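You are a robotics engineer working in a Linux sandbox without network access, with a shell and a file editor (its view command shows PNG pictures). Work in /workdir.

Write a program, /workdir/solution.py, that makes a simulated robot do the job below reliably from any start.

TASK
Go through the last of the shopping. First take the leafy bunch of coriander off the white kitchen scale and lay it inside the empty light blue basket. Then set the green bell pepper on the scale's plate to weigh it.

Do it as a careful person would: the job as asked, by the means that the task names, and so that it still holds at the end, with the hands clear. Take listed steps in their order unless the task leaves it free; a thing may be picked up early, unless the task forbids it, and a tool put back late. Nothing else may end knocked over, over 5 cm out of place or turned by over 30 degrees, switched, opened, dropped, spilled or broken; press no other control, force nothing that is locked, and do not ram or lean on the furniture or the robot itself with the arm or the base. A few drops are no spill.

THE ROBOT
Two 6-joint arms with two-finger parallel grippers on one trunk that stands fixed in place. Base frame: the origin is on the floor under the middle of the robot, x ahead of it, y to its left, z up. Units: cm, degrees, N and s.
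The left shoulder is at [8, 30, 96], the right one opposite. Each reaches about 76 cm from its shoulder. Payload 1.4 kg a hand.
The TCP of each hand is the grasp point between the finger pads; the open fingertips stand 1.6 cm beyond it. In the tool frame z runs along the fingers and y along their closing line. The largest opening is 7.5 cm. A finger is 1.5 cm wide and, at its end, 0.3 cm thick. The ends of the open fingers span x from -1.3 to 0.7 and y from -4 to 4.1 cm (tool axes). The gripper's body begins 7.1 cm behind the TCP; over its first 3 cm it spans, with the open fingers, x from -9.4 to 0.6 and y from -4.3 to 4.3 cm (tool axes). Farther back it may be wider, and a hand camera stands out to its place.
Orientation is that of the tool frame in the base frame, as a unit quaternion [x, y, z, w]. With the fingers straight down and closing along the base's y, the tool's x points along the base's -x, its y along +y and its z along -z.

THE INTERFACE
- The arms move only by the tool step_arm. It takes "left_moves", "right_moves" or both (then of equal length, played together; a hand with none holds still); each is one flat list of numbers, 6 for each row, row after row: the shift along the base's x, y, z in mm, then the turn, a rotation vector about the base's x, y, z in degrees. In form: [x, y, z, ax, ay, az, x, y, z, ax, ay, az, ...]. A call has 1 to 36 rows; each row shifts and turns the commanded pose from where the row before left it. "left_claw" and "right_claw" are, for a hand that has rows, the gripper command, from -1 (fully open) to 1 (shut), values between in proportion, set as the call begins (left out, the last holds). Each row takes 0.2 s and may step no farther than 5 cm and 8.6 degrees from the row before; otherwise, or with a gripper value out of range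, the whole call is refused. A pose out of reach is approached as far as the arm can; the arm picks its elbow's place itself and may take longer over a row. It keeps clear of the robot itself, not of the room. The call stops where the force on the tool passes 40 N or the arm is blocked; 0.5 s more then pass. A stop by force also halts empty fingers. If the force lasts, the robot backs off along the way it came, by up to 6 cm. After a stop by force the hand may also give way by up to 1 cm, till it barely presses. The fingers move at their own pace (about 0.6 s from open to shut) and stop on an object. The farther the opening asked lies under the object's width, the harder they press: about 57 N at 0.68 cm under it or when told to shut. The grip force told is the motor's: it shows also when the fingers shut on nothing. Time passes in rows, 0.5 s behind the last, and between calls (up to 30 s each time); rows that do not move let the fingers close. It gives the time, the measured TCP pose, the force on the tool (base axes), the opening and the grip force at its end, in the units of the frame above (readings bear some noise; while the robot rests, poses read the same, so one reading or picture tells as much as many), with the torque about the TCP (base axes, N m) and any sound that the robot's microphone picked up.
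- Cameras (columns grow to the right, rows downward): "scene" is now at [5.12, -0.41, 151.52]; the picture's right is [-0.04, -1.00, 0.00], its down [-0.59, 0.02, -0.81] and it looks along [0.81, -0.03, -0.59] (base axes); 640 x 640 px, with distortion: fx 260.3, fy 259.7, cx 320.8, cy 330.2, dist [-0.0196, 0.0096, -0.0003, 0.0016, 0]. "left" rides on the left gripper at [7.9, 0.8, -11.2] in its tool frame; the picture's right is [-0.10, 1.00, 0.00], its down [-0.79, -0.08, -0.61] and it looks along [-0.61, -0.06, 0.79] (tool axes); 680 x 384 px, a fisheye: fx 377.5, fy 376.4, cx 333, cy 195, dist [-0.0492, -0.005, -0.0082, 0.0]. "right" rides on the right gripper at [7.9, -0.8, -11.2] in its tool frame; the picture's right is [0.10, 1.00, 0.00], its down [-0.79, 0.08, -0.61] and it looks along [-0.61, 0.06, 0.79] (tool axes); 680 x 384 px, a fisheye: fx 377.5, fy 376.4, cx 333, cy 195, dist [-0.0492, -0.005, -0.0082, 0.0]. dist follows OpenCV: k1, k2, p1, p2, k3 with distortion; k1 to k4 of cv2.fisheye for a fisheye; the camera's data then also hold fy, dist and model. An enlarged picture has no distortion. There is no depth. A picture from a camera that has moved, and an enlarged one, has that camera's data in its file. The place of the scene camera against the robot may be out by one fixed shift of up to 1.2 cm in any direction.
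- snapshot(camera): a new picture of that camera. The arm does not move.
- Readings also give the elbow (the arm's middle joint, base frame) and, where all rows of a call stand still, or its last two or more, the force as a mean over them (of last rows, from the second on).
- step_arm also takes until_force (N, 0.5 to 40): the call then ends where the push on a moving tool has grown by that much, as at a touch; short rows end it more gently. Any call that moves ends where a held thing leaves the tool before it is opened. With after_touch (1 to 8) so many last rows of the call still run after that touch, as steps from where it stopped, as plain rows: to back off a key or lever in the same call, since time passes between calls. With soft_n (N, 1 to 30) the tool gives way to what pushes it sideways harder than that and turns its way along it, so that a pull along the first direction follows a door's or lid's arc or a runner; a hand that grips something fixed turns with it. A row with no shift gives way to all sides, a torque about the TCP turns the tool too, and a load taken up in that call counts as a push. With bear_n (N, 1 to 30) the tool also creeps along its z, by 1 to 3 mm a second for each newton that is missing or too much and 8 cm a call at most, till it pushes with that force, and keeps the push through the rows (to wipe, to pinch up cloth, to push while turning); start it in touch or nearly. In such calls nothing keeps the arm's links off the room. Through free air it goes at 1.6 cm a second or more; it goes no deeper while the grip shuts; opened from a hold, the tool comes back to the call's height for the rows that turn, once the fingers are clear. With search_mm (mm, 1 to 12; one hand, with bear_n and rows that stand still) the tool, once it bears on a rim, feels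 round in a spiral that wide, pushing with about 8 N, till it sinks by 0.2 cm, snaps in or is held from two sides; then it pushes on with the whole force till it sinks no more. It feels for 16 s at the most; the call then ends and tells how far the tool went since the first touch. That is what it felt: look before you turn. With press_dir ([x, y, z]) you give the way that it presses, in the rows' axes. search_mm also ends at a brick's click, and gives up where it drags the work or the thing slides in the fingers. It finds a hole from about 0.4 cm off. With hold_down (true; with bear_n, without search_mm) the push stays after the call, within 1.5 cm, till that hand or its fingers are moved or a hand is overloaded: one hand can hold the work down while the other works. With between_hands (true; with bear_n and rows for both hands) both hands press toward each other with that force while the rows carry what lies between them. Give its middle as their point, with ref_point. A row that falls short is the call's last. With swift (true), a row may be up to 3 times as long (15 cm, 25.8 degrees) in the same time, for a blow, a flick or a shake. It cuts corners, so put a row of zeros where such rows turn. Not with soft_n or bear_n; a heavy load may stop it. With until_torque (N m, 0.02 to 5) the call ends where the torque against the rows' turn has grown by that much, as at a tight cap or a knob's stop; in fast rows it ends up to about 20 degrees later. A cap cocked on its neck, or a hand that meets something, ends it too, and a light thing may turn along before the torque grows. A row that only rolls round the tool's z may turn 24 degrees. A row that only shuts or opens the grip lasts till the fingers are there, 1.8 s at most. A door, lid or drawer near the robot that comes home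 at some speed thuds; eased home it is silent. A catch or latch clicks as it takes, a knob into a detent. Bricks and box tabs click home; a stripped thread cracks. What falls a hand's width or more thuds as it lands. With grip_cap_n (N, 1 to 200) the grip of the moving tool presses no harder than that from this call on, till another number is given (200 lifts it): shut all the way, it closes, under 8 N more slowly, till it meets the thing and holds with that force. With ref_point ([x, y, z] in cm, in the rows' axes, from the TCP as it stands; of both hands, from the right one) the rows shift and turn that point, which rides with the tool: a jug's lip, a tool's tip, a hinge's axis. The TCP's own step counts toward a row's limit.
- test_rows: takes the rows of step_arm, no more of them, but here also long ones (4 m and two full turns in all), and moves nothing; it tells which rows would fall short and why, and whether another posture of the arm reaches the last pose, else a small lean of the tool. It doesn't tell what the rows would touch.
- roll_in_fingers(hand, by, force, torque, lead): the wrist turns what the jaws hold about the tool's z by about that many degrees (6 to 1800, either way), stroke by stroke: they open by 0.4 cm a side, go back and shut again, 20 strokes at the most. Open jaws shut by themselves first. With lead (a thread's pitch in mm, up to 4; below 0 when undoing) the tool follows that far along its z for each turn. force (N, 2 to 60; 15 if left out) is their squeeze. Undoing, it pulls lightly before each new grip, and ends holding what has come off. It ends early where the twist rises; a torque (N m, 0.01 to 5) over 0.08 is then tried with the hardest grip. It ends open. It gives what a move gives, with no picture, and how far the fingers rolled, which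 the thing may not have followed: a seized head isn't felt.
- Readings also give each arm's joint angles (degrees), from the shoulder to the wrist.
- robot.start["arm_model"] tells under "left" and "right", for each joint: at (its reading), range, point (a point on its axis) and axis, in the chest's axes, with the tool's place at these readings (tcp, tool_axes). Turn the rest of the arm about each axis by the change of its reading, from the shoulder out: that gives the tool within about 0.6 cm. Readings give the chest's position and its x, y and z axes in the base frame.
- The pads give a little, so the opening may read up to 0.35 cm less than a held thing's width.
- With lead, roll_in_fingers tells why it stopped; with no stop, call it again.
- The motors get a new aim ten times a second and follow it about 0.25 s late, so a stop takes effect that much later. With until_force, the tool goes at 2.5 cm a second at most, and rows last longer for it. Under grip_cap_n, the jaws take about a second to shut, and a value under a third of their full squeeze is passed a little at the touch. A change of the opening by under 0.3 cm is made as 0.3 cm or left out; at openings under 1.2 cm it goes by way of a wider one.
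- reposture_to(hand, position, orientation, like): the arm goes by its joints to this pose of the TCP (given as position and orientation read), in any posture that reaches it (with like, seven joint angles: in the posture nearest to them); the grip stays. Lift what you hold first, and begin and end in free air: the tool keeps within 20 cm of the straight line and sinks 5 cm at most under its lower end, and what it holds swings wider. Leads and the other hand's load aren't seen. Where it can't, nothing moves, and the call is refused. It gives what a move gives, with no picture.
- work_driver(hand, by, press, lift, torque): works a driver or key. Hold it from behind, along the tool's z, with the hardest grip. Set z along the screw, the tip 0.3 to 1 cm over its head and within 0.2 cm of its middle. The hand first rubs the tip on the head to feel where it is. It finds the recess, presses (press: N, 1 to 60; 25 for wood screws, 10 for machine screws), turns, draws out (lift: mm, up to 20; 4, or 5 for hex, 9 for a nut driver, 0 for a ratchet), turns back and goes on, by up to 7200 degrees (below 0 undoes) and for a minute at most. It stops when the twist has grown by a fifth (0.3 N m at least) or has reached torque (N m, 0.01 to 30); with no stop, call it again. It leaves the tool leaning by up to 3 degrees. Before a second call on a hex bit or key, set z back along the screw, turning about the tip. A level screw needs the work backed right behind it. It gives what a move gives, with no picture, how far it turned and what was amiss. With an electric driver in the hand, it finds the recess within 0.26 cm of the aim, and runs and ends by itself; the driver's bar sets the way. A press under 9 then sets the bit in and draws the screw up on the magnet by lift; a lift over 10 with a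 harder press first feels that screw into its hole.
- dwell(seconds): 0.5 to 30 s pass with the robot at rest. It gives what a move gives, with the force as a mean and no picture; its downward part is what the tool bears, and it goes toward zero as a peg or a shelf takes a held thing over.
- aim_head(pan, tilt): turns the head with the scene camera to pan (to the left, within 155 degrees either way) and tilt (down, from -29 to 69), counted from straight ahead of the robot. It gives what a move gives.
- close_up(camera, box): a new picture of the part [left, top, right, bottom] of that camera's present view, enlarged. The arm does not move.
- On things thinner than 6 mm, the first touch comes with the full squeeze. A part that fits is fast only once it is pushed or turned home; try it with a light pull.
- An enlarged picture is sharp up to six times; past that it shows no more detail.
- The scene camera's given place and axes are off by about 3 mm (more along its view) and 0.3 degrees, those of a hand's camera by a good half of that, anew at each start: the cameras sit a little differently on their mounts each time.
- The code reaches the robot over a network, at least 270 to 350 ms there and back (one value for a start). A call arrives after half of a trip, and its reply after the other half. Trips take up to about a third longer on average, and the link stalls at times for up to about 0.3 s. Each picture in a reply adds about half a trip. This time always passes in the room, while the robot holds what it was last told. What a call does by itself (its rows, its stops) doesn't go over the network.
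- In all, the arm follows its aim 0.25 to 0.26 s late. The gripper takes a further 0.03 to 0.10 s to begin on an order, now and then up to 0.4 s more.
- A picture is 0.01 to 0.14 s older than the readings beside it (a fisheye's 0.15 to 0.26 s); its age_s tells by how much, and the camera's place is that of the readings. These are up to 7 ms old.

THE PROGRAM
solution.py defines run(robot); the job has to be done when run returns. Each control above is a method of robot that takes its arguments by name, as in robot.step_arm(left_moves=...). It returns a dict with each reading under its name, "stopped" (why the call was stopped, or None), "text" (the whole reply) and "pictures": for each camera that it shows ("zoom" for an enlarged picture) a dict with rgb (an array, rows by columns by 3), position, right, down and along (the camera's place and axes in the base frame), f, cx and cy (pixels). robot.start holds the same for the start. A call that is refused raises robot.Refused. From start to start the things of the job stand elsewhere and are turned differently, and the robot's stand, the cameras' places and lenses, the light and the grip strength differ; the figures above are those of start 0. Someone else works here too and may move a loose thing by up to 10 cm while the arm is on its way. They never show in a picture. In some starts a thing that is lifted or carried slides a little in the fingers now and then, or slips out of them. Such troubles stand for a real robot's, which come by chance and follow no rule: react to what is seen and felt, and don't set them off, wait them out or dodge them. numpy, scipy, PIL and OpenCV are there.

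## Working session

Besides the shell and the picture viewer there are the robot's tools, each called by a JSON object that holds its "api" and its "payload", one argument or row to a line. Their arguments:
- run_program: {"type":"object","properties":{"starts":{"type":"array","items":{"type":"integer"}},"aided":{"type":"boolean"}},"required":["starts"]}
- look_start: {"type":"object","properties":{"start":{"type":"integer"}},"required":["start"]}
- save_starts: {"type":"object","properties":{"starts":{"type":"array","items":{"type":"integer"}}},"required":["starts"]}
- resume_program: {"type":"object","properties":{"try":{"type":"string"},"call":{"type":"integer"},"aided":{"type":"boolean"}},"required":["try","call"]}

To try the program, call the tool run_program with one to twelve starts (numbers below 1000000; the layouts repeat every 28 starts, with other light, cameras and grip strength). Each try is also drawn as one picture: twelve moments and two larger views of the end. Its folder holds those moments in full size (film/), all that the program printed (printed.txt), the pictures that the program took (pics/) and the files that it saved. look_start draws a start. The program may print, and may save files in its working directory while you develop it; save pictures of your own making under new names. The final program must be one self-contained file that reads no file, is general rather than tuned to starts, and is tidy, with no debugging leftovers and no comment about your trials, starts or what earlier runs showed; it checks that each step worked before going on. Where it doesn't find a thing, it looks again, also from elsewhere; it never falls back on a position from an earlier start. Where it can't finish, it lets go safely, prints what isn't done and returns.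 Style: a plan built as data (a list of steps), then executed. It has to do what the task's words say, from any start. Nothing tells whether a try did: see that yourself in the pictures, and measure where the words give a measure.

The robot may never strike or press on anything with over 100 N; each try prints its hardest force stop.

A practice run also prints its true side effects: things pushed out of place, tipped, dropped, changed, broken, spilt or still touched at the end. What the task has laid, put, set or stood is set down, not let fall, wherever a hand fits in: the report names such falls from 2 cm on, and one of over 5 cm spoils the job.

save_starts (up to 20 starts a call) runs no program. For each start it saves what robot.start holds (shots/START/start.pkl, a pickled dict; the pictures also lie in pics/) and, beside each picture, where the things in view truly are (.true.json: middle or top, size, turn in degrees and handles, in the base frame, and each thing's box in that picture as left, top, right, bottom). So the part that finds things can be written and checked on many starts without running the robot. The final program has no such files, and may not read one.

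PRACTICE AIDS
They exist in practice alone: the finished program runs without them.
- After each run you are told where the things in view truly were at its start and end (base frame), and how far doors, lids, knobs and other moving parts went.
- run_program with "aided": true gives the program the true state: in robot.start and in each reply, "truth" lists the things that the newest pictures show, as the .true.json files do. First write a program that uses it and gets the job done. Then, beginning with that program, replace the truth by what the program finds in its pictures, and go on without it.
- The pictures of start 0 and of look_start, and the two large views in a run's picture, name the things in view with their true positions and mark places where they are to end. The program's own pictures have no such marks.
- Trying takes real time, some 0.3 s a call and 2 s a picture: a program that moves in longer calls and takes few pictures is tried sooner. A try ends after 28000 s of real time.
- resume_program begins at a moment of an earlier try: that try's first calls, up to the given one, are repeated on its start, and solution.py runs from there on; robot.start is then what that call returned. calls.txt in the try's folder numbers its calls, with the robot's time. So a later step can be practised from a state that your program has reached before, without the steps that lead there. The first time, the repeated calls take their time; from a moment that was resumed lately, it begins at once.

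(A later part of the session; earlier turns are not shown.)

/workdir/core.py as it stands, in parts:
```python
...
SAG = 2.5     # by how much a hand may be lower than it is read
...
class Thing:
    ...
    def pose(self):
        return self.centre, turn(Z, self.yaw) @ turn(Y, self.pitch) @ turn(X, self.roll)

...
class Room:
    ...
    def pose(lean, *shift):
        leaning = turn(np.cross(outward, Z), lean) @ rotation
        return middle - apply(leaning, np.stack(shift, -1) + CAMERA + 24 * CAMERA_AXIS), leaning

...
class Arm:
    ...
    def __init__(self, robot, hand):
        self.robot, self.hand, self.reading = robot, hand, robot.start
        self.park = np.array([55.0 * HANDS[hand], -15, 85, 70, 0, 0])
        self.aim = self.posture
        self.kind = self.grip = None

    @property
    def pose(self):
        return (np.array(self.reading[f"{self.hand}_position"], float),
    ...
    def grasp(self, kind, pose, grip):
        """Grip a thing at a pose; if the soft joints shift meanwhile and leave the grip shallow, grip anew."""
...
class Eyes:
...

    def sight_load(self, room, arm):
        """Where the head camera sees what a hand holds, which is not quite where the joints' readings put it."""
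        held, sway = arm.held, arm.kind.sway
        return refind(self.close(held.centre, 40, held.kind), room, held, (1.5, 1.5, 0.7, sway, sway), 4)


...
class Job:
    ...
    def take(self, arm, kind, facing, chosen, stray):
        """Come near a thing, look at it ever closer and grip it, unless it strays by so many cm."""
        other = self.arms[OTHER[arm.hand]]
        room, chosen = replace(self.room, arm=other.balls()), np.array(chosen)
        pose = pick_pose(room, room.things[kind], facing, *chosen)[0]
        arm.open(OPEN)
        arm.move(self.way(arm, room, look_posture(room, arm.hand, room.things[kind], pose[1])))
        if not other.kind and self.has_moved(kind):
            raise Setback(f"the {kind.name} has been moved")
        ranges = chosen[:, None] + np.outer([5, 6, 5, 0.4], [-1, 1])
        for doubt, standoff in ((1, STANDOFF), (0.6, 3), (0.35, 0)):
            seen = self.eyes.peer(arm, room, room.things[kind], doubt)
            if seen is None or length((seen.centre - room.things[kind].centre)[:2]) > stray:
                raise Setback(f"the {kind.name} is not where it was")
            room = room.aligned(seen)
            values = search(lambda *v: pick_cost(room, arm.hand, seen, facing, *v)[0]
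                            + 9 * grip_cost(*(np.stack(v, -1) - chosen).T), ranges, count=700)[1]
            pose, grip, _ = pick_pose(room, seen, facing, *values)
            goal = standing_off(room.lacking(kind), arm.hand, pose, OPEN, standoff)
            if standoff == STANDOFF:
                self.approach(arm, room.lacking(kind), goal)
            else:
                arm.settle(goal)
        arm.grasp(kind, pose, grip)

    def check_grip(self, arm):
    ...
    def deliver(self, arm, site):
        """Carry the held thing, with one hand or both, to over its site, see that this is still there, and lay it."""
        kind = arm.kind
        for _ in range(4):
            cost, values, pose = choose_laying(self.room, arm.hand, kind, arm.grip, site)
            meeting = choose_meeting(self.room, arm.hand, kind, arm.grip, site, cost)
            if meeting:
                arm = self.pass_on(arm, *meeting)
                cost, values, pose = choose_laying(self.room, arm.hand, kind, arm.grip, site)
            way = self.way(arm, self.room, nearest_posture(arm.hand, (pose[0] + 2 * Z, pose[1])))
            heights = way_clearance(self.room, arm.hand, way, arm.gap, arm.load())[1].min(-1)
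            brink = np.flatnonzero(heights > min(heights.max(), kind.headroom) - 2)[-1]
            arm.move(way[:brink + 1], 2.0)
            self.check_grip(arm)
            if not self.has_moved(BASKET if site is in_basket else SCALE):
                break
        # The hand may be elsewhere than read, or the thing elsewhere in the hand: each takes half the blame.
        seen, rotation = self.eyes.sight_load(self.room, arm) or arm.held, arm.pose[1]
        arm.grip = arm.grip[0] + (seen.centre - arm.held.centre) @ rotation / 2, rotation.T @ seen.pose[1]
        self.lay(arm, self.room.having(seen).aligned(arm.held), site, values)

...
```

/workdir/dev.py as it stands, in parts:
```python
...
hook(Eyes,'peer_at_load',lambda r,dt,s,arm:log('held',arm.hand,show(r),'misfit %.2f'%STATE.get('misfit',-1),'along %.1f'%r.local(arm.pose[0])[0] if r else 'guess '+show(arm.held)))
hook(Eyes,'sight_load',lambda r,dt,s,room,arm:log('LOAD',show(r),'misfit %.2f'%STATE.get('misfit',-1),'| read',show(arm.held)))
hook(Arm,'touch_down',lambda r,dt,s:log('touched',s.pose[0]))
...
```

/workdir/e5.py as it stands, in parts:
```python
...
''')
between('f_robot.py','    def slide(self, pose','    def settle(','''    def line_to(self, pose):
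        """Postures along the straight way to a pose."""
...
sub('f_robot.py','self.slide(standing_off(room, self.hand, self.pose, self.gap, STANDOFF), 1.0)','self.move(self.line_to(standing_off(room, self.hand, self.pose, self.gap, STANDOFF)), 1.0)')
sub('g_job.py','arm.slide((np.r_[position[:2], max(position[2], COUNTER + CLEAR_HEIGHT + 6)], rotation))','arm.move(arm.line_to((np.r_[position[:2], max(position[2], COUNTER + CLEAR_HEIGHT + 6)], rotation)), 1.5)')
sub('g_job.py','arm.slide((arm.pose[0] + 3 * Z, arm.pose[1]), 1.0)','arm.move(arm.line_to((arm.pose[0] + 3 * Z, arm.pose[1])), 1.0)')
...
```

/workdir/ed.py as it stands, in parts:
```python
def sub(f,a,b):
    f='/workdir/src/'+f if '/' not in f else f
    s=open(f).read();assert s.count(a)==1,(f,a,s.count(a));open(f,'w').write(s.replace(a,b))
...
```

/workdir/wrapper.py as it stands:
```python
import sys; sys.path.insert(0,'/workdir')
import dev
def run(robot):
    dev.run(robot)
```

```bash
cd /workdir && export OMP_NUM_THREADS=1 OPENBLAS_NUM_THREADS=1 && cp -r src old/src_032 && cat > /tmp/e.py <<'E'
from ed import *
sub('f_robot.py','''        self.kind = self.grip = None

''','''        self.kind = self.grip = None
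        self.sag = 0.0     # how much lower than it is read the hand seemed to be when it last took a thing

''')
sub('f_robot.py','''    def sight_load(self, room, arm):
        """Where the head camera sees what a hand holds, which is not quite where the joints' readings put it."""
        held, sway = arm.held, arm.kind.sway
''','''    def sight_load(self, room, held):
        """Where the head camera sees what a hand holds, which is not quite where the joints' readings put it."""
        sway = held.kind.sway
''')
sub('g_job.py','''        arm.grasp(kind, pose, grip)
''','''        arm.sag = np.clip(room.level - self.room.level + (other.sag if other.kind else 0), -SAG, SAG)
        arm.grasp(kind, pose, grip)
''')
sub('g_job.py','''        # The hand may be elsewhere than read, or the thing elsewhere in the hand: each takes half the blame.
        seen, rotation = self.eyes.sight_load(self.room, arm) or arm.held, arm.pose[1]
        arm.grip = arm.grip[0] + (seen.centre - arm.held.centre) @ rotation / 2, rotation.T @ seen.pose[1]
''','''        # One camera cannot tell the load's height, so most of the hand's sag is taken to have lasted.
        expected = replace(arm.held, centre=arm.held.centre - 0.7 * arm.sag * Z)
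        seen, rotation = self.eyes.sight_load(self.room, expected) or expected, arm.pose[1]
        # The hand may be elsewhere than read, or the thing elsewhere in the hand: each takes half the blame.
        arm.grip = arm.grip[0] + (seen.centre - expected.centre) @ rotation / 2, rotation.T @ seen.pose[1]
''')
E
PYTHONPATH=. python3 /tmp/e.py && python3 build.py && sed -i "s/lambda r,dt,s,room,arm:log('LOAD',show(r),'misfit %.2f'%STATE.get('misfit',-1),'| read',show(arm.held)))/lambda r,dt,s,room,held:log('LOAD',show(r),'misfit %.2f'%STATE.get('misfit',-1),'| read',show(held)))/" dev.py && grep -n "sight_load" dev.py faults.py core.py && cat faults.json && diff core.py old/solution_032.py; cp wrapper.py solution.py
```

```text
dev.py:58:hook(Eyes,'sight_load',lambda r,dt,s,room,held:log('LOAD',show(r),'misfit %.2f'%STATE.get('misfit',-1),'| read',show(held)))
core.py:1128:    def sight_load(self, room, held):
core.py:1303:        seen, rotation = self.eyes.sight_load(self.room, expected) or expected, arm.pose[1]
{}
931d930
<         self.sag = 0.0     # how much lower than it is read the hand seemed to be when it last took a thing
1128c1127
<     def sight_load(self, room, held):
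---
>     def sight_load(self, room, arm):
1130c1129
<         sway = held.kind.sway
---
>         held, sway = arm.held, arm.kind.sway
1247d1245
<         arm.sag = np.clip(room.level - self.room.level + (other.sag if other.kind else 0), -SAG, SAG)
1301,1303d1298
<         # One camera cannot tell the load's height, so most of the hand's sag is taken to have lasted.
<         expected = replace(arm.held, centre=arm.held.centre - 0.7 * arm.sag * Z)
<         seen, rotation = self.eyes.sight_load(self.room, expected) or expected, arm.pose[1]
1305c1300,1301
<         arm.grip = arm.grip[0] + (seen.centre - expected.centre) @ rotation / 2, rotation.T @ seen.pose[1]
---
>         seen, rotation = self.eyes.sight_load(self.room, arm) or arm.held, arm.pose[1]
>         arm.grip = arm.grip[0] + (seen.centre - arm.held.centre) @ rotation / 2, rotation.T @ seen.pose[1]
```

{"api": "run_program", "payload": {
  "starts": [98012,53,57,2,48,37],
  "aided": true
}}

```text
start 98012: the program ran to its end; ended at 318 s after 141 calls; force stops 0; side effects: none; picture: runs/034_start98012/film.png
truly, at the start (base frame, cm): coriander bunch middle [60.0, 23.5, 89.5], turned -90.0 degrees; blue basket top [62.1, -10.9, 86.4], turned -19.0 degrees; green pepper middle [62.1, 52.5, 88.6], turned 11.0 degrees; kitchen scale pan top [59.8, 21.0, 87.8], turned -90.0 degrees; kitchen scale tare button middle [49.4, 15.5, 87.9], slid to -0.0 (shut 0.0, open 0.2); kitchen scale middle [58.0, 21.0, 86.9], turned -90.0 degrees; left basket handle middle [52.3, -7.5, 98.6], turned to -0.0 degrees (shut 0.0, open 100.0); blue basket middle [62.1, -10.9, 92.5], turned -19.0 degrees; top left unit drawer middle [63.8, 38.5, 73.5], slid to 0.0 (shut 0.0, open 47.5); right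 basket handle middle [71.9, -14.3, 98.6], turned to -0.0 degrees (shut 0.0, open 100.0); second left unit drawer middle [63.8, 38.5, 60.1], slid to 0.0 (shut 0.0, open 47.5); green bean middle [77.7, -44.7, 93.5], turned -107.0 degrees; measuring jug middle [58.0, 67.0, 93.2], turned 110.0 degrees; green bean middle [77.7, -46.7, 94.5], turned -103.0 degrees; green bean middle [78.2, -47.7, 93.3], turned -99.0 degrees; green bean middle [82.0, -42.4, 91.9], turned -132.0 degrees
truly, at the end (base frame, cm): coriander bunch middle [64.7, -10.3, 88.1], turned 1.0 degrees; blue basket top [63.2, -11.9, 86.4], turned -17.0 degrees; green pepper middle [59.9, 20.6, 90.4], turned -21.0 degrees; kitchen scale pan top [59.8, 21.0, 87.8], turned -90.0 degrees; measuring jug middle [58.0, 67.0, 93.2], turned 110.0 degrees
truly, parts that move: kitchen scale tare button slides from 0 (shut) to 2 (open) mm: -0 at the start, -0 to -0 on the way, -0 at the end; left basket handle turns from 0 (shut) to 100 (open) degrees: -0 at the start, -0 to -0 on the way, -0 at the end; top left unit drawer slides from 0 (shut) to 475 (open) mm: 0 at the start, 0 to 0 on the way, 0 at the end; right basket handle turns from 0 (shut) to 100 (open) degrees: -0 at the start, -0 to -0 on the way, -0 at the end; second left unit drawer slides from 0 (shut) to 475 (open) mm: 0 at the start, 0 to 0 on the way, 0 at the end; left middle cupboard door turns from 0 (shut) to 108 (open) degrees: 0 at the start, 0 to 0 on the way, 0 at the end; freezer box lid turns from 0 (shut) to 105 (open) degrees: -0 at the start, -0 to -0 on the way, -0 at the end; ceramic hot plate heat dial turns from 210 (shut) to 0 (open) degrees: 210 at the start, 210 to 210 on the way, 210 at the end
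Done: raise the hands out of the head camera's way.
Done: lay the coriander in the basket.
Done: set the pepper on the scale's plate.

start 53: the program ran to its end; ended at 320 s after 147 calls; force stops 0; side effects: none; picture: runs/034_start53/film.png
truly, at the start (base frame, cm): coriander bunch middle [55.0, 15.7, 89.5], turned -90.0 degrees; blue basket top [58.1, -10.3, 86.4], turned 6.0 degrees; green pepper middle [65.3, 30.1, 88.6], turned 42.0 degrees; kitchen scale pan top [54.8, 13.2, 87.8], turned -90.0 degrees; kitchen scale middle [53.0, 13.2, 86.9], turned -90.0 degrees; kitchen scale tare button middle [44.4, 7.7, 87.9], slid to -0.0 (shut 0.0, open 0.2); left basket handle middle [47.8, -11.4, 98.6], turned to -0.0 degrees (shut 0.0, open 100.0); top left unit drawer middle [58.8, 33.5, 73.5], slid to 0.0 (shut 0.0, open 47.5); blue basket middle [58.1, -10.3, 92.5], turned 6.0 degrees; measuring jug middle [53.0, 62.0, 93.2], turned 110.0 degrees; second left unit drawer middle [58.8, 33.5, 60.1], slid to 0.0 (shut 0.0, open 47.5); right basket handle middle [68.4, -9.2, 98.6], turned to -0.0 degrees (shut 0.0, open 100.0); green bean middle [72.7, -51.7, 94.5], turned -103.0 degrees; green bean middle [78.2, -44.7, 93.3], turned -158.0 degrees; green bean middle [77.7, -46.4, 93.4], turned -138.0 degrees; green bean middle [77.3, -47.9, 93.7], turned -132.0 degrees
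truly, at the end (base frame, cm): coriander bunch middle [60.0, -10.0, 88.1], turned 28.0 degrees; blue basket top [58.9, -10.3, 86.4], turned 5.0 degrees; green pepper middle [56.2, 14.6, 90.4], turned -15.0 degrees; kitchen scale pan top [54.8, 13.2, 87.8], turned -90.0 degrees
truly, parts that move: kitchen scale tare button slides from 0 (shut) to 2 (open) mm: -0 at the start, -0 to -0 on the way, -0 at the end; left basket handle turns from 0 (shut) to 100 (open) degrees: -0 at the start, -0 to -0 on the way, -0 at the end; top left unit drawer slides from 0 (shut) to 475 (open) mm: 0 at the start, 0 to 0 on the way, 0 at the end; second left unit drawer slides from 0 (shut) to 475 (open) mm: 0 at the start, 0 to 0 on the way, 0 at the end; right basket handle turns from 0 (shut) to 100 (open) degrees: -0 at the start, -0 to -0 on the way, -0 at the end; left middle cupboard door turns from 0 (shut) to 108 (open) degrees: 0 at the start, 0 to 0 on the way, 0 at the end; freezer box lid turns from 0 (shut) to 105 (open) degrees: -0 at the start, -0 to -0 on the way, -0 at the end; ceramic hot plate heat dial turns from 210 (shut) to 0 (open) degrees: 210 at the start, 210 to 210 on the way, 210 at the end
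Done: raise the hands out of the head camera's way.
Done: lay the coriander in the basket.
Done: set the pepper on the scale's plate.

start 57: the program ran to its end; ended at 254 s after 114 calls; force stops 0; side effects: none; picture: runs/034_start57/film.png
truly, at the start (base frame, cm): coriander bunch middle [60.0, 2.0, 89.5], turned -90.0 degrees; green pepper middle [76.6, 17.4, 88.6], turned -87.0 degrees; kitchen scale pan top [59.8, -0.5, 87.8], turned -90.0 degrees; right basket handle middle [59.3, -29.1, 98.6], turned to -0.0 degrees (shut 0.0, open 100.0); blue basket middle [59.3, -39.5, 92.5], turned 90.0 degrees; kitchen scale tare button middle [49.4, -6.0, 87.9], slid to -0.0 (shut 0.0, open 0.2); top left unit drawer middle [63.8, 43.5, 73.5], slid to 0.0 (shut 0.0, open 47.5); kitchen scale middle [58.0, -0.5, 86.9], turned -90.0 degrees; left basket handle middle [59.3, -49.9, 98.6], turned to -0.0 degrees (shut 0.0, open 100.0); second left unit drawer middle [63.8, 43.5, 60.1], slid to 0.0 (shut 0.0, open 47.5)
truly, at the end (base frame, cm): coriander bunch middle [61.4, -40.8, 88.1], turned 113.0 degrees; blue basket top [59.3, -39.5, 86.4], turned 90.0 degrees; green pepper middle [59.2, -1.0, 90.4], turned -73.0 degrees; kitchen scale pan top [59.8, -0.5, 87.8], turned -90.0 degrees; left basket handle middle [59.3, -49.9, 98.6], turned to -0.0 degrees (shut 0.0, open 100.0); blue basket middle [59.3, -39.5, 92.5], turned 90.0 degrees
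truly, parts that move: right basket handle turns from 0 (shut) to 100 (open) degrees: -0 at the start, -0 to -0 on the way, -0 at the end; kitchen scale tare button slides from 0 (shut) to 2 (open) mm: -0 at the start, -0 to -0 on the way, -0 at the end; top left unit drawer slides from 0 (shut) to 475 (open) mm: 0 at the start, 0 to 0 on the way, 0 at the end; left basket handle turns from 0 (shut) to 100 (open) degrees: -0 at the start, -0 to -0 on the way, -0 at the end; second left unit drawer slides from 0 (shut) to 475 (open) mm: 0 at the start, 0 to 0 on the way, 0 at the end
Done: raise the hands out of the head camera's way.
Done: lay the coriander in the basket.
Done: set the pepper on the scale's plate.

start 2: the program ran to its end; ended at 307 s after 135 calls; force stops 0; side effects: none; picture: runs/034_start2/film.png
truly, at the start (base frame, cm): coriander bunch middle [60.0, 20.6, 89.5], turned -90.0 degrees; green pepper middle [62.8, 44.7, 88.6], turned -54.0 degrees; kitchen scale pan top [59.8, 18.1, 87.8], turned -90.0 degrees; kitchen scale tare button middle [49.4, 12.6, 87.9], slid to -0.0 (shut 0.0, open 0.2); kitchen scale middle [58.0, 18.1, 86.9], turned -90.0 degrees; blue basket middle [60.7, -13.2, 92.5], turned 111.0 degrees; left basket handle middle [64.5, -22.9, 98.6], turned to -0.0 degrees (shut 0.0, open 100.0); top left unit drawer middle [63.8, 38.5, 73.5], slid to 0.0 (shut 0.0, open 47.5); right basket handle middle [56.9, -3.5, 98.6], turned to -0.0 degrees (shut 0.0, open 100.0); second left unit drawer middle [63.8, 38.5, 60.1], slid to 0.0 (shut 0.0, open 47.5); measuring jug middle [58.0, 67.0, 93.2], turned 110.0 degrees; green bean middle [77.7, -46.7, 94.5], turned -103.0 degrees; green bean middle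 [78.2, -47.7, 93.3], turned -99.0 degrees; left middle cupboard door middle [43.9, -11.7, 48.5], turned to 0.0 degrees (shut 0.0, open 108.0); green bean middle [82.3, -42.9, 93.7], turned -132.0 degrees; green bean middle [82.7, -41.4, 93.4], turned -138.0 degrees
truly, at the end (base frame, cm): coriander bunch middle [63.3, -12.9, 88.2], turned -53.0 degrees; green pepper middle [60.3, 17.7, 90.4], turned -64.0 degrees; kitchen scale pan top [59.8, 18.1, 87.8], turned -90.0 degrees; measuring jug middle [58.0, 67.0, 93.2], turned 110.0 degrees
truly, parts that move: kitchen scale tare button slides from 0 (shut) to 2 (open) mm: -0 at the start, -0 to -0 on the way, -0 at the end; left basket handle turns from 0 (shut) to 100 (open) degrees: -0 at the start, -0 to -0 on the way, -0 at the end; top left unit drawer slides from 0 (shut) to 475 (open) mm: 0 at the start, 0 to 0 on the way, 0 at the end; right basket handle turns from 0 (shut) to 100 (open) degrees: -0 at the start, -0 to -0 on the way, -0 at the end; second left unit drawer slides from 0 (shut) to 475 (open) mm: 0 at the start, 0 to 0 on the way, 0 at the end; left middle cupboard door turns from 0 (shut) to 108 (open) degrees: 0 at the start, 0 to 0 on the way, 0 at the end; freezer box lid turns from 0 (shut) to 105 (open) degrees: -0 at the start, -0 to -0 on the way, -0 at the end; ceramic hot plate heat dial turns from 210 (shut) to 0 (open) degrees: 210 at the start, 210 to 210 on the way, 210 at the end
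Done: raise the hands out of the head camera's way.
Done: lay the coriander in the basket.
Done: set the pepper on the scale's plate.

start 48: the program ran to its end; ended at 310 s after 138 calls; force stops 0; side effects: none; picture: runs/034_start48/film.png
truly, at the start (base frame, cm): coriander bunch middle [60.0, 20.9, 89.5], turned -90.0 degrees; blue basket top [57.6, -11.3, 86.4], turned -11.0 degrees; green pepper middle [66.8, 52.3, 88.6], turned 143.0 degrees; kitchen scale pan top [59.8, 18.4, 87.8], turned -90.0 degrees; kitchen scale tare button middle [49.4, 12.9, 87.9], slid to -0.0 (shut 0.0, open 0.2); kitchen scale middle [58.0, 18.4, 86.9], turned -90.0 degrees; left basket handle middle [47.4, -9.2, 98.6], turned to -0.0 degrees (shut 0.0, open 100.0); blue basket middle [57.6, -11.3, 92.5], turned -11.0 degrees; top left unit drawer middle [63.8, 43.5, 73.5], slid to 0.0 (shut 0.0, open 47.5); right basket handle middle [67.8, -13.4, 98.6], turned to -0.0 degrees (shut 0.0, open 100.0); green bean middle [77.7, -39.7, 93.5], turned -107.0 degrees; second left unit drawer middle [63.8, 43.5, 60.1], slid to 0.0 (shut 0.0, open 47.5); green bean middle [77.7, -41.7, 94.5], turned -103.0 degrees; green bean middle [78.2, -42.7, 93.3], turned -99.0 degrees; green bean middle [82.0, -37.4, 91.9], turned -132.0 degrees; green bean middle [79.7, -45.2, 93.9], turned -37.0 degrees
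truly, at the end (base frame, cm): coriander bunch middle [59.0, -9.9, 88.1], turned 2.0 degrees; blue basket top [58.0, -11.8, 86.4], turned -13.0 degrees; green pepper middle [61.2, 17.8, 90.4], turned 142.0 degrees; kitchen scale pan top [59.8, 18.4, 87.8], turned -90.0 degrees
truly, parts that move: kitchen scale tare button slides from 0 (shut) to 2 (open) mm: -0 at the start, -0 to -0 on the way, -0 at the end; left basket handle turns from 0 (shut) to 100 (open) degrees: -0 at the start, -0 to -0 on the way, -0 at the end; top left unit drawer slides from 0 (shut) to 475 (open) mm: 0 at the start, 0 to 0 on the way, 0 at the end; right basket handle turns from 0 (shut) to 100 (open) degrees: -0 at the start, -0 to -0 on the way, -0 at the end; second left unit drawer slides from 0 (shut) to 475 (open) mm: 0 at the start, 0 to 0 on the way, 0 at the end; right middle cupboard door turns from 0 (shut) to 108 (open) degrees: 0 at the start, 0 to 0 on the way, 0 at the end; freezer box lid turns from 0 (shut) to 105 (open) degrees: -0 at the start, -0 to -0 on the way, -0 at the end; ceramic hot plate heat dial turns from 210 (shut) to 0 (open) degrees: 210 at the start, 210 to 210 on the way, 210 at the end
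Done: raise the hands out of the head camera's way.
Done: lay the coriander in the basket.
Done: set the pepper on the scale's plate.

start 37: the program ran to its end; ended at 344 s after 158 calls; force stops 0; side effects: none; picture: runs/034_start37/film.png
truly, at the start (base frame, cm): coriander bunch middle [55.0, 19.0, 89.5], turned -90.0 degrees; blue basket top [57.1, -13.3, 86.4], turned -179.0 degrees; green pepper middle [65.7, 40.6, 88.6], turned 121.0 degrees; kitchen scale pan top [54.8, 16.5, 87.8], turned -90.0 degrees; kitchen scale middle [53.0, 16.5, 86.9], turned -90.0 degrees; kitchen scale tare button middle [44.4, 11.0, 87.9], slid to -0.0 (shut 0.0, open 0.2); right basket handle middle [46.7, -13.5, 98.6], turned to -0.0 degrees (shut 0.0, open 100.0); blue basket middle [57.1, -13.3, 92.5], turned -179.0 degrees; top left unit drawer middle [58.8, 38.5, 73.5], slid to 0.0 (shut 0.0, open 47.5); left basket handle middle [67.5, -13.1, 98.6], turned to -0.0 degrees (shut 0.0, open 100.0); second left unit drawer middle [58.8, 38.5, 60.1], slid to 0.0 (shut 0.0, open 47.5); green bean middle [72.7, -46.7, 94.5], turned -103.0 degrees; measuring jug middle [53.0, 67.0, 93.2], turned 110.0 degrees; green bean middle [77.0, -42.4, 91.9], turned -132.0 degrees; green bean middle [77.3, -42.9, 93.7], turned -132.0 degrees; green bean middle [77.7, -41.4, 93.4], turned -138.0 degrees
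truly, at the end (base frame, cm): coriander bunch middle [58.7, -12.5, 88.1], turned 19.0 degrees; blue basket top [57.8, -13.6, 86.4], turned -179.0 degrees; green pepper middle [56.5, 16.2, 90.4], turned 143.0 degrees; kitchen scale pan top [54.8, 16.5, 87.8], turned -90.0 degrees; measuring jug middle [53.0, 67.0, 93.2], turned 110.0 degrees
truly, parts that move: kitchen scale tare button slides from 0 (shut) to 2 (open) mm: -0 at the start, -0 to -0 on the way, -0 at the end; right basket handle turns from 0 (shut) to 100 (open) degrees: -0 at the start, -0 to -0 on the way, -0 at the end; top left unit drawer slides from 0 (shut) to 475 (open) mm: 0 at the start, 0 to 0 on the way, 0 at the end; left basket handle turns from 0 (shut) to 100 (open) degrees: -0 at the start, -0 to -0 on the way, -0 at the end; second left unit drawer slides from 0 (shut) to 475 (open) mm: 0 at the start, 0 to 0 on the way, 0 at the end; freezer box lid turns from 0 (shut) to 105 (open) degrees: -0 at the start, -0 to -0 on the way, -0 at the end; ceramic hot plate heat dial turns from 210 (shut) to 0 (open) degrees: 210 at the start, 210 to 210 on the way, 210 at the end; third left unit drawer slides from 0 (shut) to 475 (open) mm: 0 at the start, 0 to 0 on the way, 0 at the end
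Done: raise the hands out of the head camera's way.
Done: lay the coriander in the basket.
Setback: the left arm stopped (stopped in row 7 (left hand): the held thing left the tool; the commanded pose is now the measured one).
Done: set the pepper on the scale's plate.
```

```bash
cd /workdir && python3 /tmp/st.py | grep "^034"; awk '$1>=100' runs/034_start37/log.txt | grep -v "greens\|way clear\|SURVEY scale\|SURVEY basket" | cut -c1-230
```

```text
034      2 L 2 right radial  -0.1 side  -0.1 | zread  -0.4 zseen  -0.2 | moved  0.3 out -0.2 [-0.12 -0.32  0.67]
034     37 L 9 right radial  -0.7 side   0.0 | zread   0.2 zseen   0.8 | moved  0.8 out  0.7 [ 0.26  0.2  -0.73]
034     48 L20 right radial  -0.2 side  -0.2 | zread  -0.2 zseen   0.3 | moved  0.6 out  0.5 [ 0.18  0.35 -0.65]
034     53 L25 right radial  -1.1 side  -0.2 | zread   1.2 zseen   1.1 | moved  0.8 out  0.8 [ 0.3   0.13 -0.74]
034     57 L 1  None radial  -1.1 side  -0.1 | zread   0.3 zseen   0.1 | moved  0.0 out  0.0 [-0.41 -0.22 -0.87]
034  98012 L12 right radial  -0.9 side  -0.4 | zread  -0.2 zseen   0.5 | moved  1.5 out  1.3 [ 0.38  0.33 -0.81]
100 241.8 glance None misfit 0.08
102 244.7 peer left pepper [65.87 40.45 88.24] 120 p-0 ERR [ 0.17 -0.15 -0.36] -0.9 misfit 0.15  
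103 247.9     left 6  -> [63.38 39.45 94.63] gap 7.5 F [-10.1  -1.7  -2.4] 
105 249.4 peer left pepper [65.88 40.55 88.34] 120 p-0 ERR [ 0.18 -0.05 -0.26] -1.0 misfit 0.18  
106 252.3     left 5  -> [65.42 39.35 92.2 ] gap 7.5 F [-14.7  -1.7  -2.6] 
107 253.5     left 2  -> [65.58 39.27 91.85] gap 7.5 F [-2.5 -0.1  1.2] 
108 254.8     left 2  -> [65.62 39.09 91.57] gap 7.5 F [0.9 0.6 1.7] 
108 254.8 settled [ 0.13 -0.1  -0.02] 0.6 deg [ 7.93 54.79 44.6  44.51 -7.1  40.46]
110 256.2 peer left pepper [65.99 40.57 88.36] 120 p-0 ERR [ 0.29 -0.03 -0.24] -1.0 misfit 0.16  
111 259.2     left 5  -> [66.24 39.85 89.84] gap 7.5 F [6.1 0.8 2.7] 
112 261.0     left 3  -> [66.05 40.05 88.72] gap 7.5 F [-10.5  -3.   -0.2] 
112 261.0 settled [ 0.    0.06 -0.04] 0.3 deg [ 9.16 56.79 47.29 39.96 -8.65 41.19]
113 263.8     left 6 {'left_claw': 1.0, 'grip_cap_n': 25} -> [66.15 40.03 88.64] gap 5.83 F [-2.6 -0.8  0.6] 
114 265.5     left 4 {'left_claw': 1.0, 'grip_cap_n': 25} -> [66.15 40.03 88.64] gap 5.83 F [-3.7 -1.5  0.9] 
115 267.6     left 6  -> [65.99 40.05 91.88] gap 5.83 F [-9.5 -2.  -2.7] 
117 269.0 held left pepper [65.47 40.57 91.98] 150 p-0 ERR [-0.13  0.37  0.08] 23.9 misfit 0.20 along -0.7
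117 269.0 LAY 0.1 [-0.    0.    0.7   1.32  0.49]
117 269.0 MEET None 0s
118 275.1     left 14  -> [58.09 18.15 92.45] gap 5.83 F [ 1.1  0.  -1.7] 
120 276.5 held left pepper [57.53 18.83 92.66] 141 p0 ERR [-0.17  0.23  0.26] 24.6 misfit 0.20 along -0.9
122 278.7 glance scale [54.   17.33 86.  ] 0 p0 ERR [1.   0.83 0.  ] 0.0 misfit 0.20
124 281.2 LOAD pepper [57.52 20.11 92.93] 141 p0 ERR [-0.18  1.51  0.53] 24.7 misfit 0.05 | read pepper [57.39 18.66 92.79] 141 p0 ERR [-0.31  0.06  0.39] 24.7
124 281.2 LAY 0.2 [-0.    0.    0.7   2.44  1.22]
125 285.6     left 6  -> [56.93 15.64 92.  ] gap 5.83 F [-1.7  0.6 -2.7] 
126 287.1     left 3  -> [56.87 15.64 91.49] gap 5.83 F [ 4.7 -1.2  2.8] 
127 288.3     left 2  -> [56.93 15.35 91.26] gap 5.83 F [ 3.8 -0.4 -0.4] 
128 289.6     left 2  -> [57.01 15.31 91.28] gap 5.83 F [ 5.7 -1.3 -0.7] 
129 290.9     left 2  -> [56.88 15.35 91.3 ] gap 5.83 F [ 2.6 -0.2 -2.8] 
129 290.9 settled [-0.16 -0.02 -0.41] 0.4 deg [-18.07  34.6   80.09  28.65  -0.1   25.3 ]
130 292.9 TEXT t: 292.9 | left joints allow a turn about the tool's z of: [90.0, -140.0] | stopped in row 7 (left hand): the held thing left the tool; the commanded pose is now the measured one
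130 292.9     left 12 {'bear_n': 2, 'press_dir': [0, 0, -1]} -> [57.18 15.28 90.92] gap 5.1 F [ 7.6 -2.2  1.4] stopped in row 7 (left hand): the held thing left the tool; the commanded pose is now the measured one
130 292.9 PRINT Setback: the left arm stopped (stopped in row 7 (left hand): the held thing left the tool; the commanded pose is now the measured one).
131 295.0     left 6 {'left_claw': 1.0, 'grip_cap_n': 25} -> [57.17 15.28 90.9 ] gap 5.06 F [ 2.7 -1.   1. ] 
132 296.7     left 4 {'left_claw': 1.0, 'grip_cap_n': 25} -> [57.17 15.28 90.9 ] gap 5.06 F [ 3.  -0.2  1. ] 
132 296.7 LAY 0.2 [ 0.   -0.    0.71  2.37  1.18]
132 296.7 MEET None 0s
133 300.4     left 5  -> [57.03 15.82 92.24] gap 5.06 F [ 3.3 -1.7 -1. ] 
135 301.9 held left pepper [56.02 16.67 91.94] 141 p1 ERR [-0.18  0.37  0.14] 1.3 misfit 0.12 along -1.3
137 304.0 glance scale [54.   17.33 86.  ] 0 p0 ERR [1.   0.83 0.  ] 0.0 misfit 0.12
139 306.4 LOAD pepper [57.16 17.06 92.34] 141 p1 ERR [0.96 0.76 0.54] 1.3 misfit 0.06 | read pepper [56.04 16.71 92.1 ] 141 p1 ERR [-0.16  0.41  0.3 ] 1.2
139 306.4 LAY 0.0 [ 0.    0.    0.71  0.54 -0.  ]
140 310.8     left 6  -> [56.2  16.21 92.21] gap 5.06 F [ 2.5 -0.2 -0.6] 
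141 312.3     left 3  -> [56.12 16.21 91.61] gap 5.06 F [ 3.  -0.9  1.5] 
142 313.5     left 2  -> [56.16 16.17 91.27] gap 5.06 F [ 3.5 -0.4  0.4] 
143 314.9     left 2  -> [56.15 16.13 91.39] gap 5.06 F [-5.1  2.7 -3.4] 
144 316.1     left 2  -> [56.32 16.07 91.6 ] gap 5.06 F [ 4.5 -0.7 -1.1] 
144 316.1 settled [-0.02 -0.03 -0.18] 0.2 deg [-18.32  32.97  82.11  28.44   2.32  25.95]
145 319.4     left 12 {'bear_n': 2, 'press_dir': [0, 0, -1]} -> [56.94 15.87 90.85] gap 5.06 F [ 2.4 -0.1  1.7] 
145 319.4 touched [56.94 15.87 90.85]
146 321.2     left 2 {'left_claw': -0.8293333333333333} -> [57.03 15.93 90.86] gap 6.84 F [ 0.1 -0.4 -0.1] 
147 323.7     left 8  -> [53.75 15.89 93.34] gap 6.84 F [ 0.9  0.3 -4.1] 
149 325.2 peer left pepper [56.39 16.24 90.45] 142 p-0 ERR [-0.11  0.04  0.05] -1.5 misfit 0.12  
150 332.9     left 22  -> [ 22.31  53.32 114.92] gap 6.84 F [2.1 1.4 0.5] 
158 343.5 SURVEY pepper [58.21 17.12 90.4 ] 143 p0 ERR [1.71 0.92 0.  ] -0.4
158 343.5 PRINT Done: set the pepper on the scale's plate.
```

View /workdir/runs/034_start37/film.png

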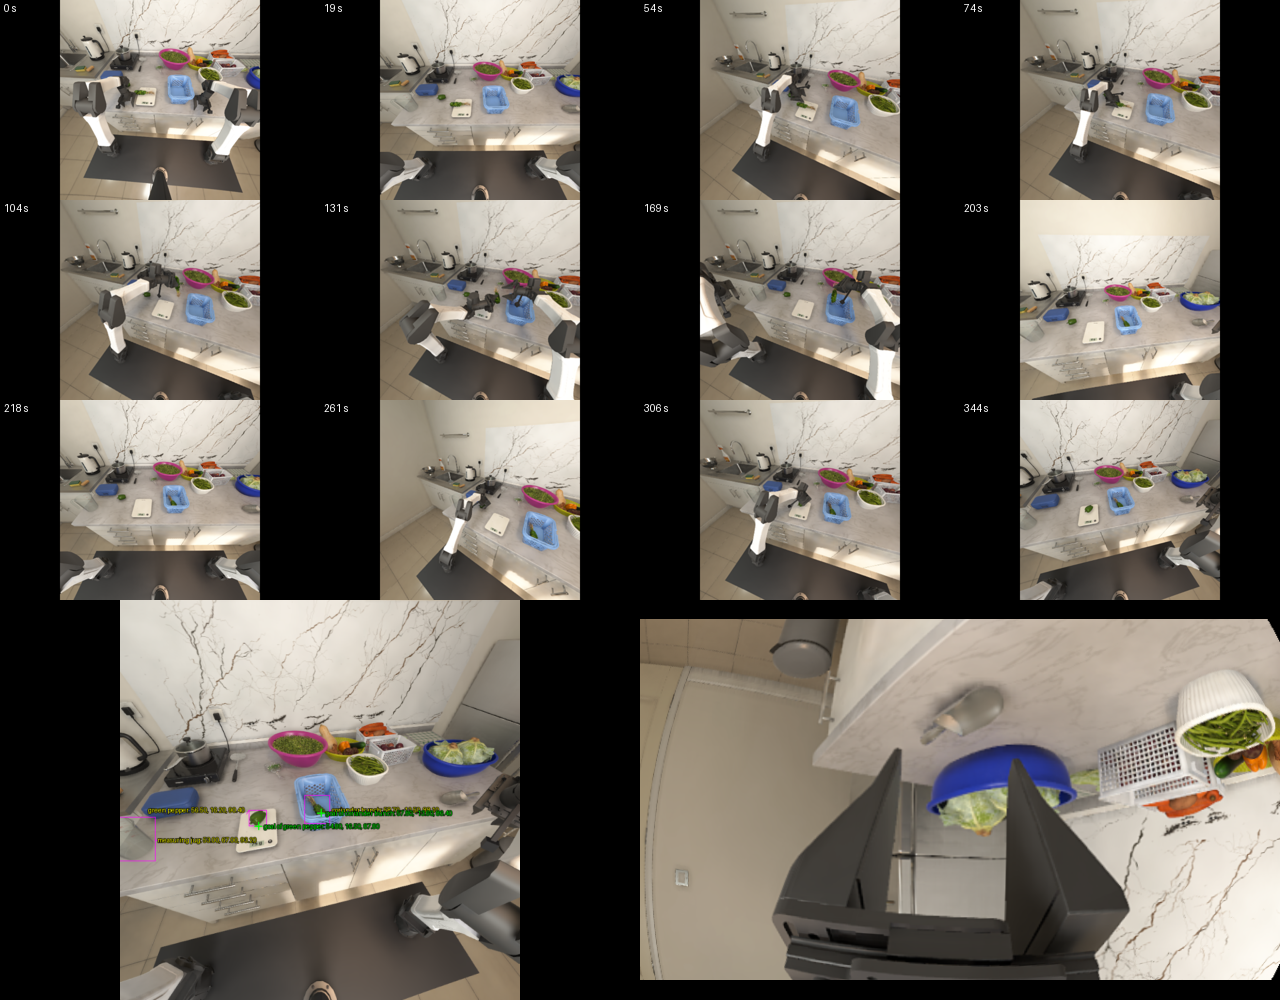

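```bash
cd /workdir && cp core.py solution.py && cp core.py old/solution_035.py && awk 'length>120' solution.py | wc -l && python3 -c "
print([28*(11000+371*L)+L for L in range(28)])"
```

```text
0
[308000, 318389, 328778, 339167, 349556, 359945, 370334, 380723, 391112, 401501, 411890, 422279, 432668, 443057, 453446, 463835, 474224, 484613, 495002, 505391, 515780, 526169, 536558, 546947, 557336, 567725, 578114, 588503]
```

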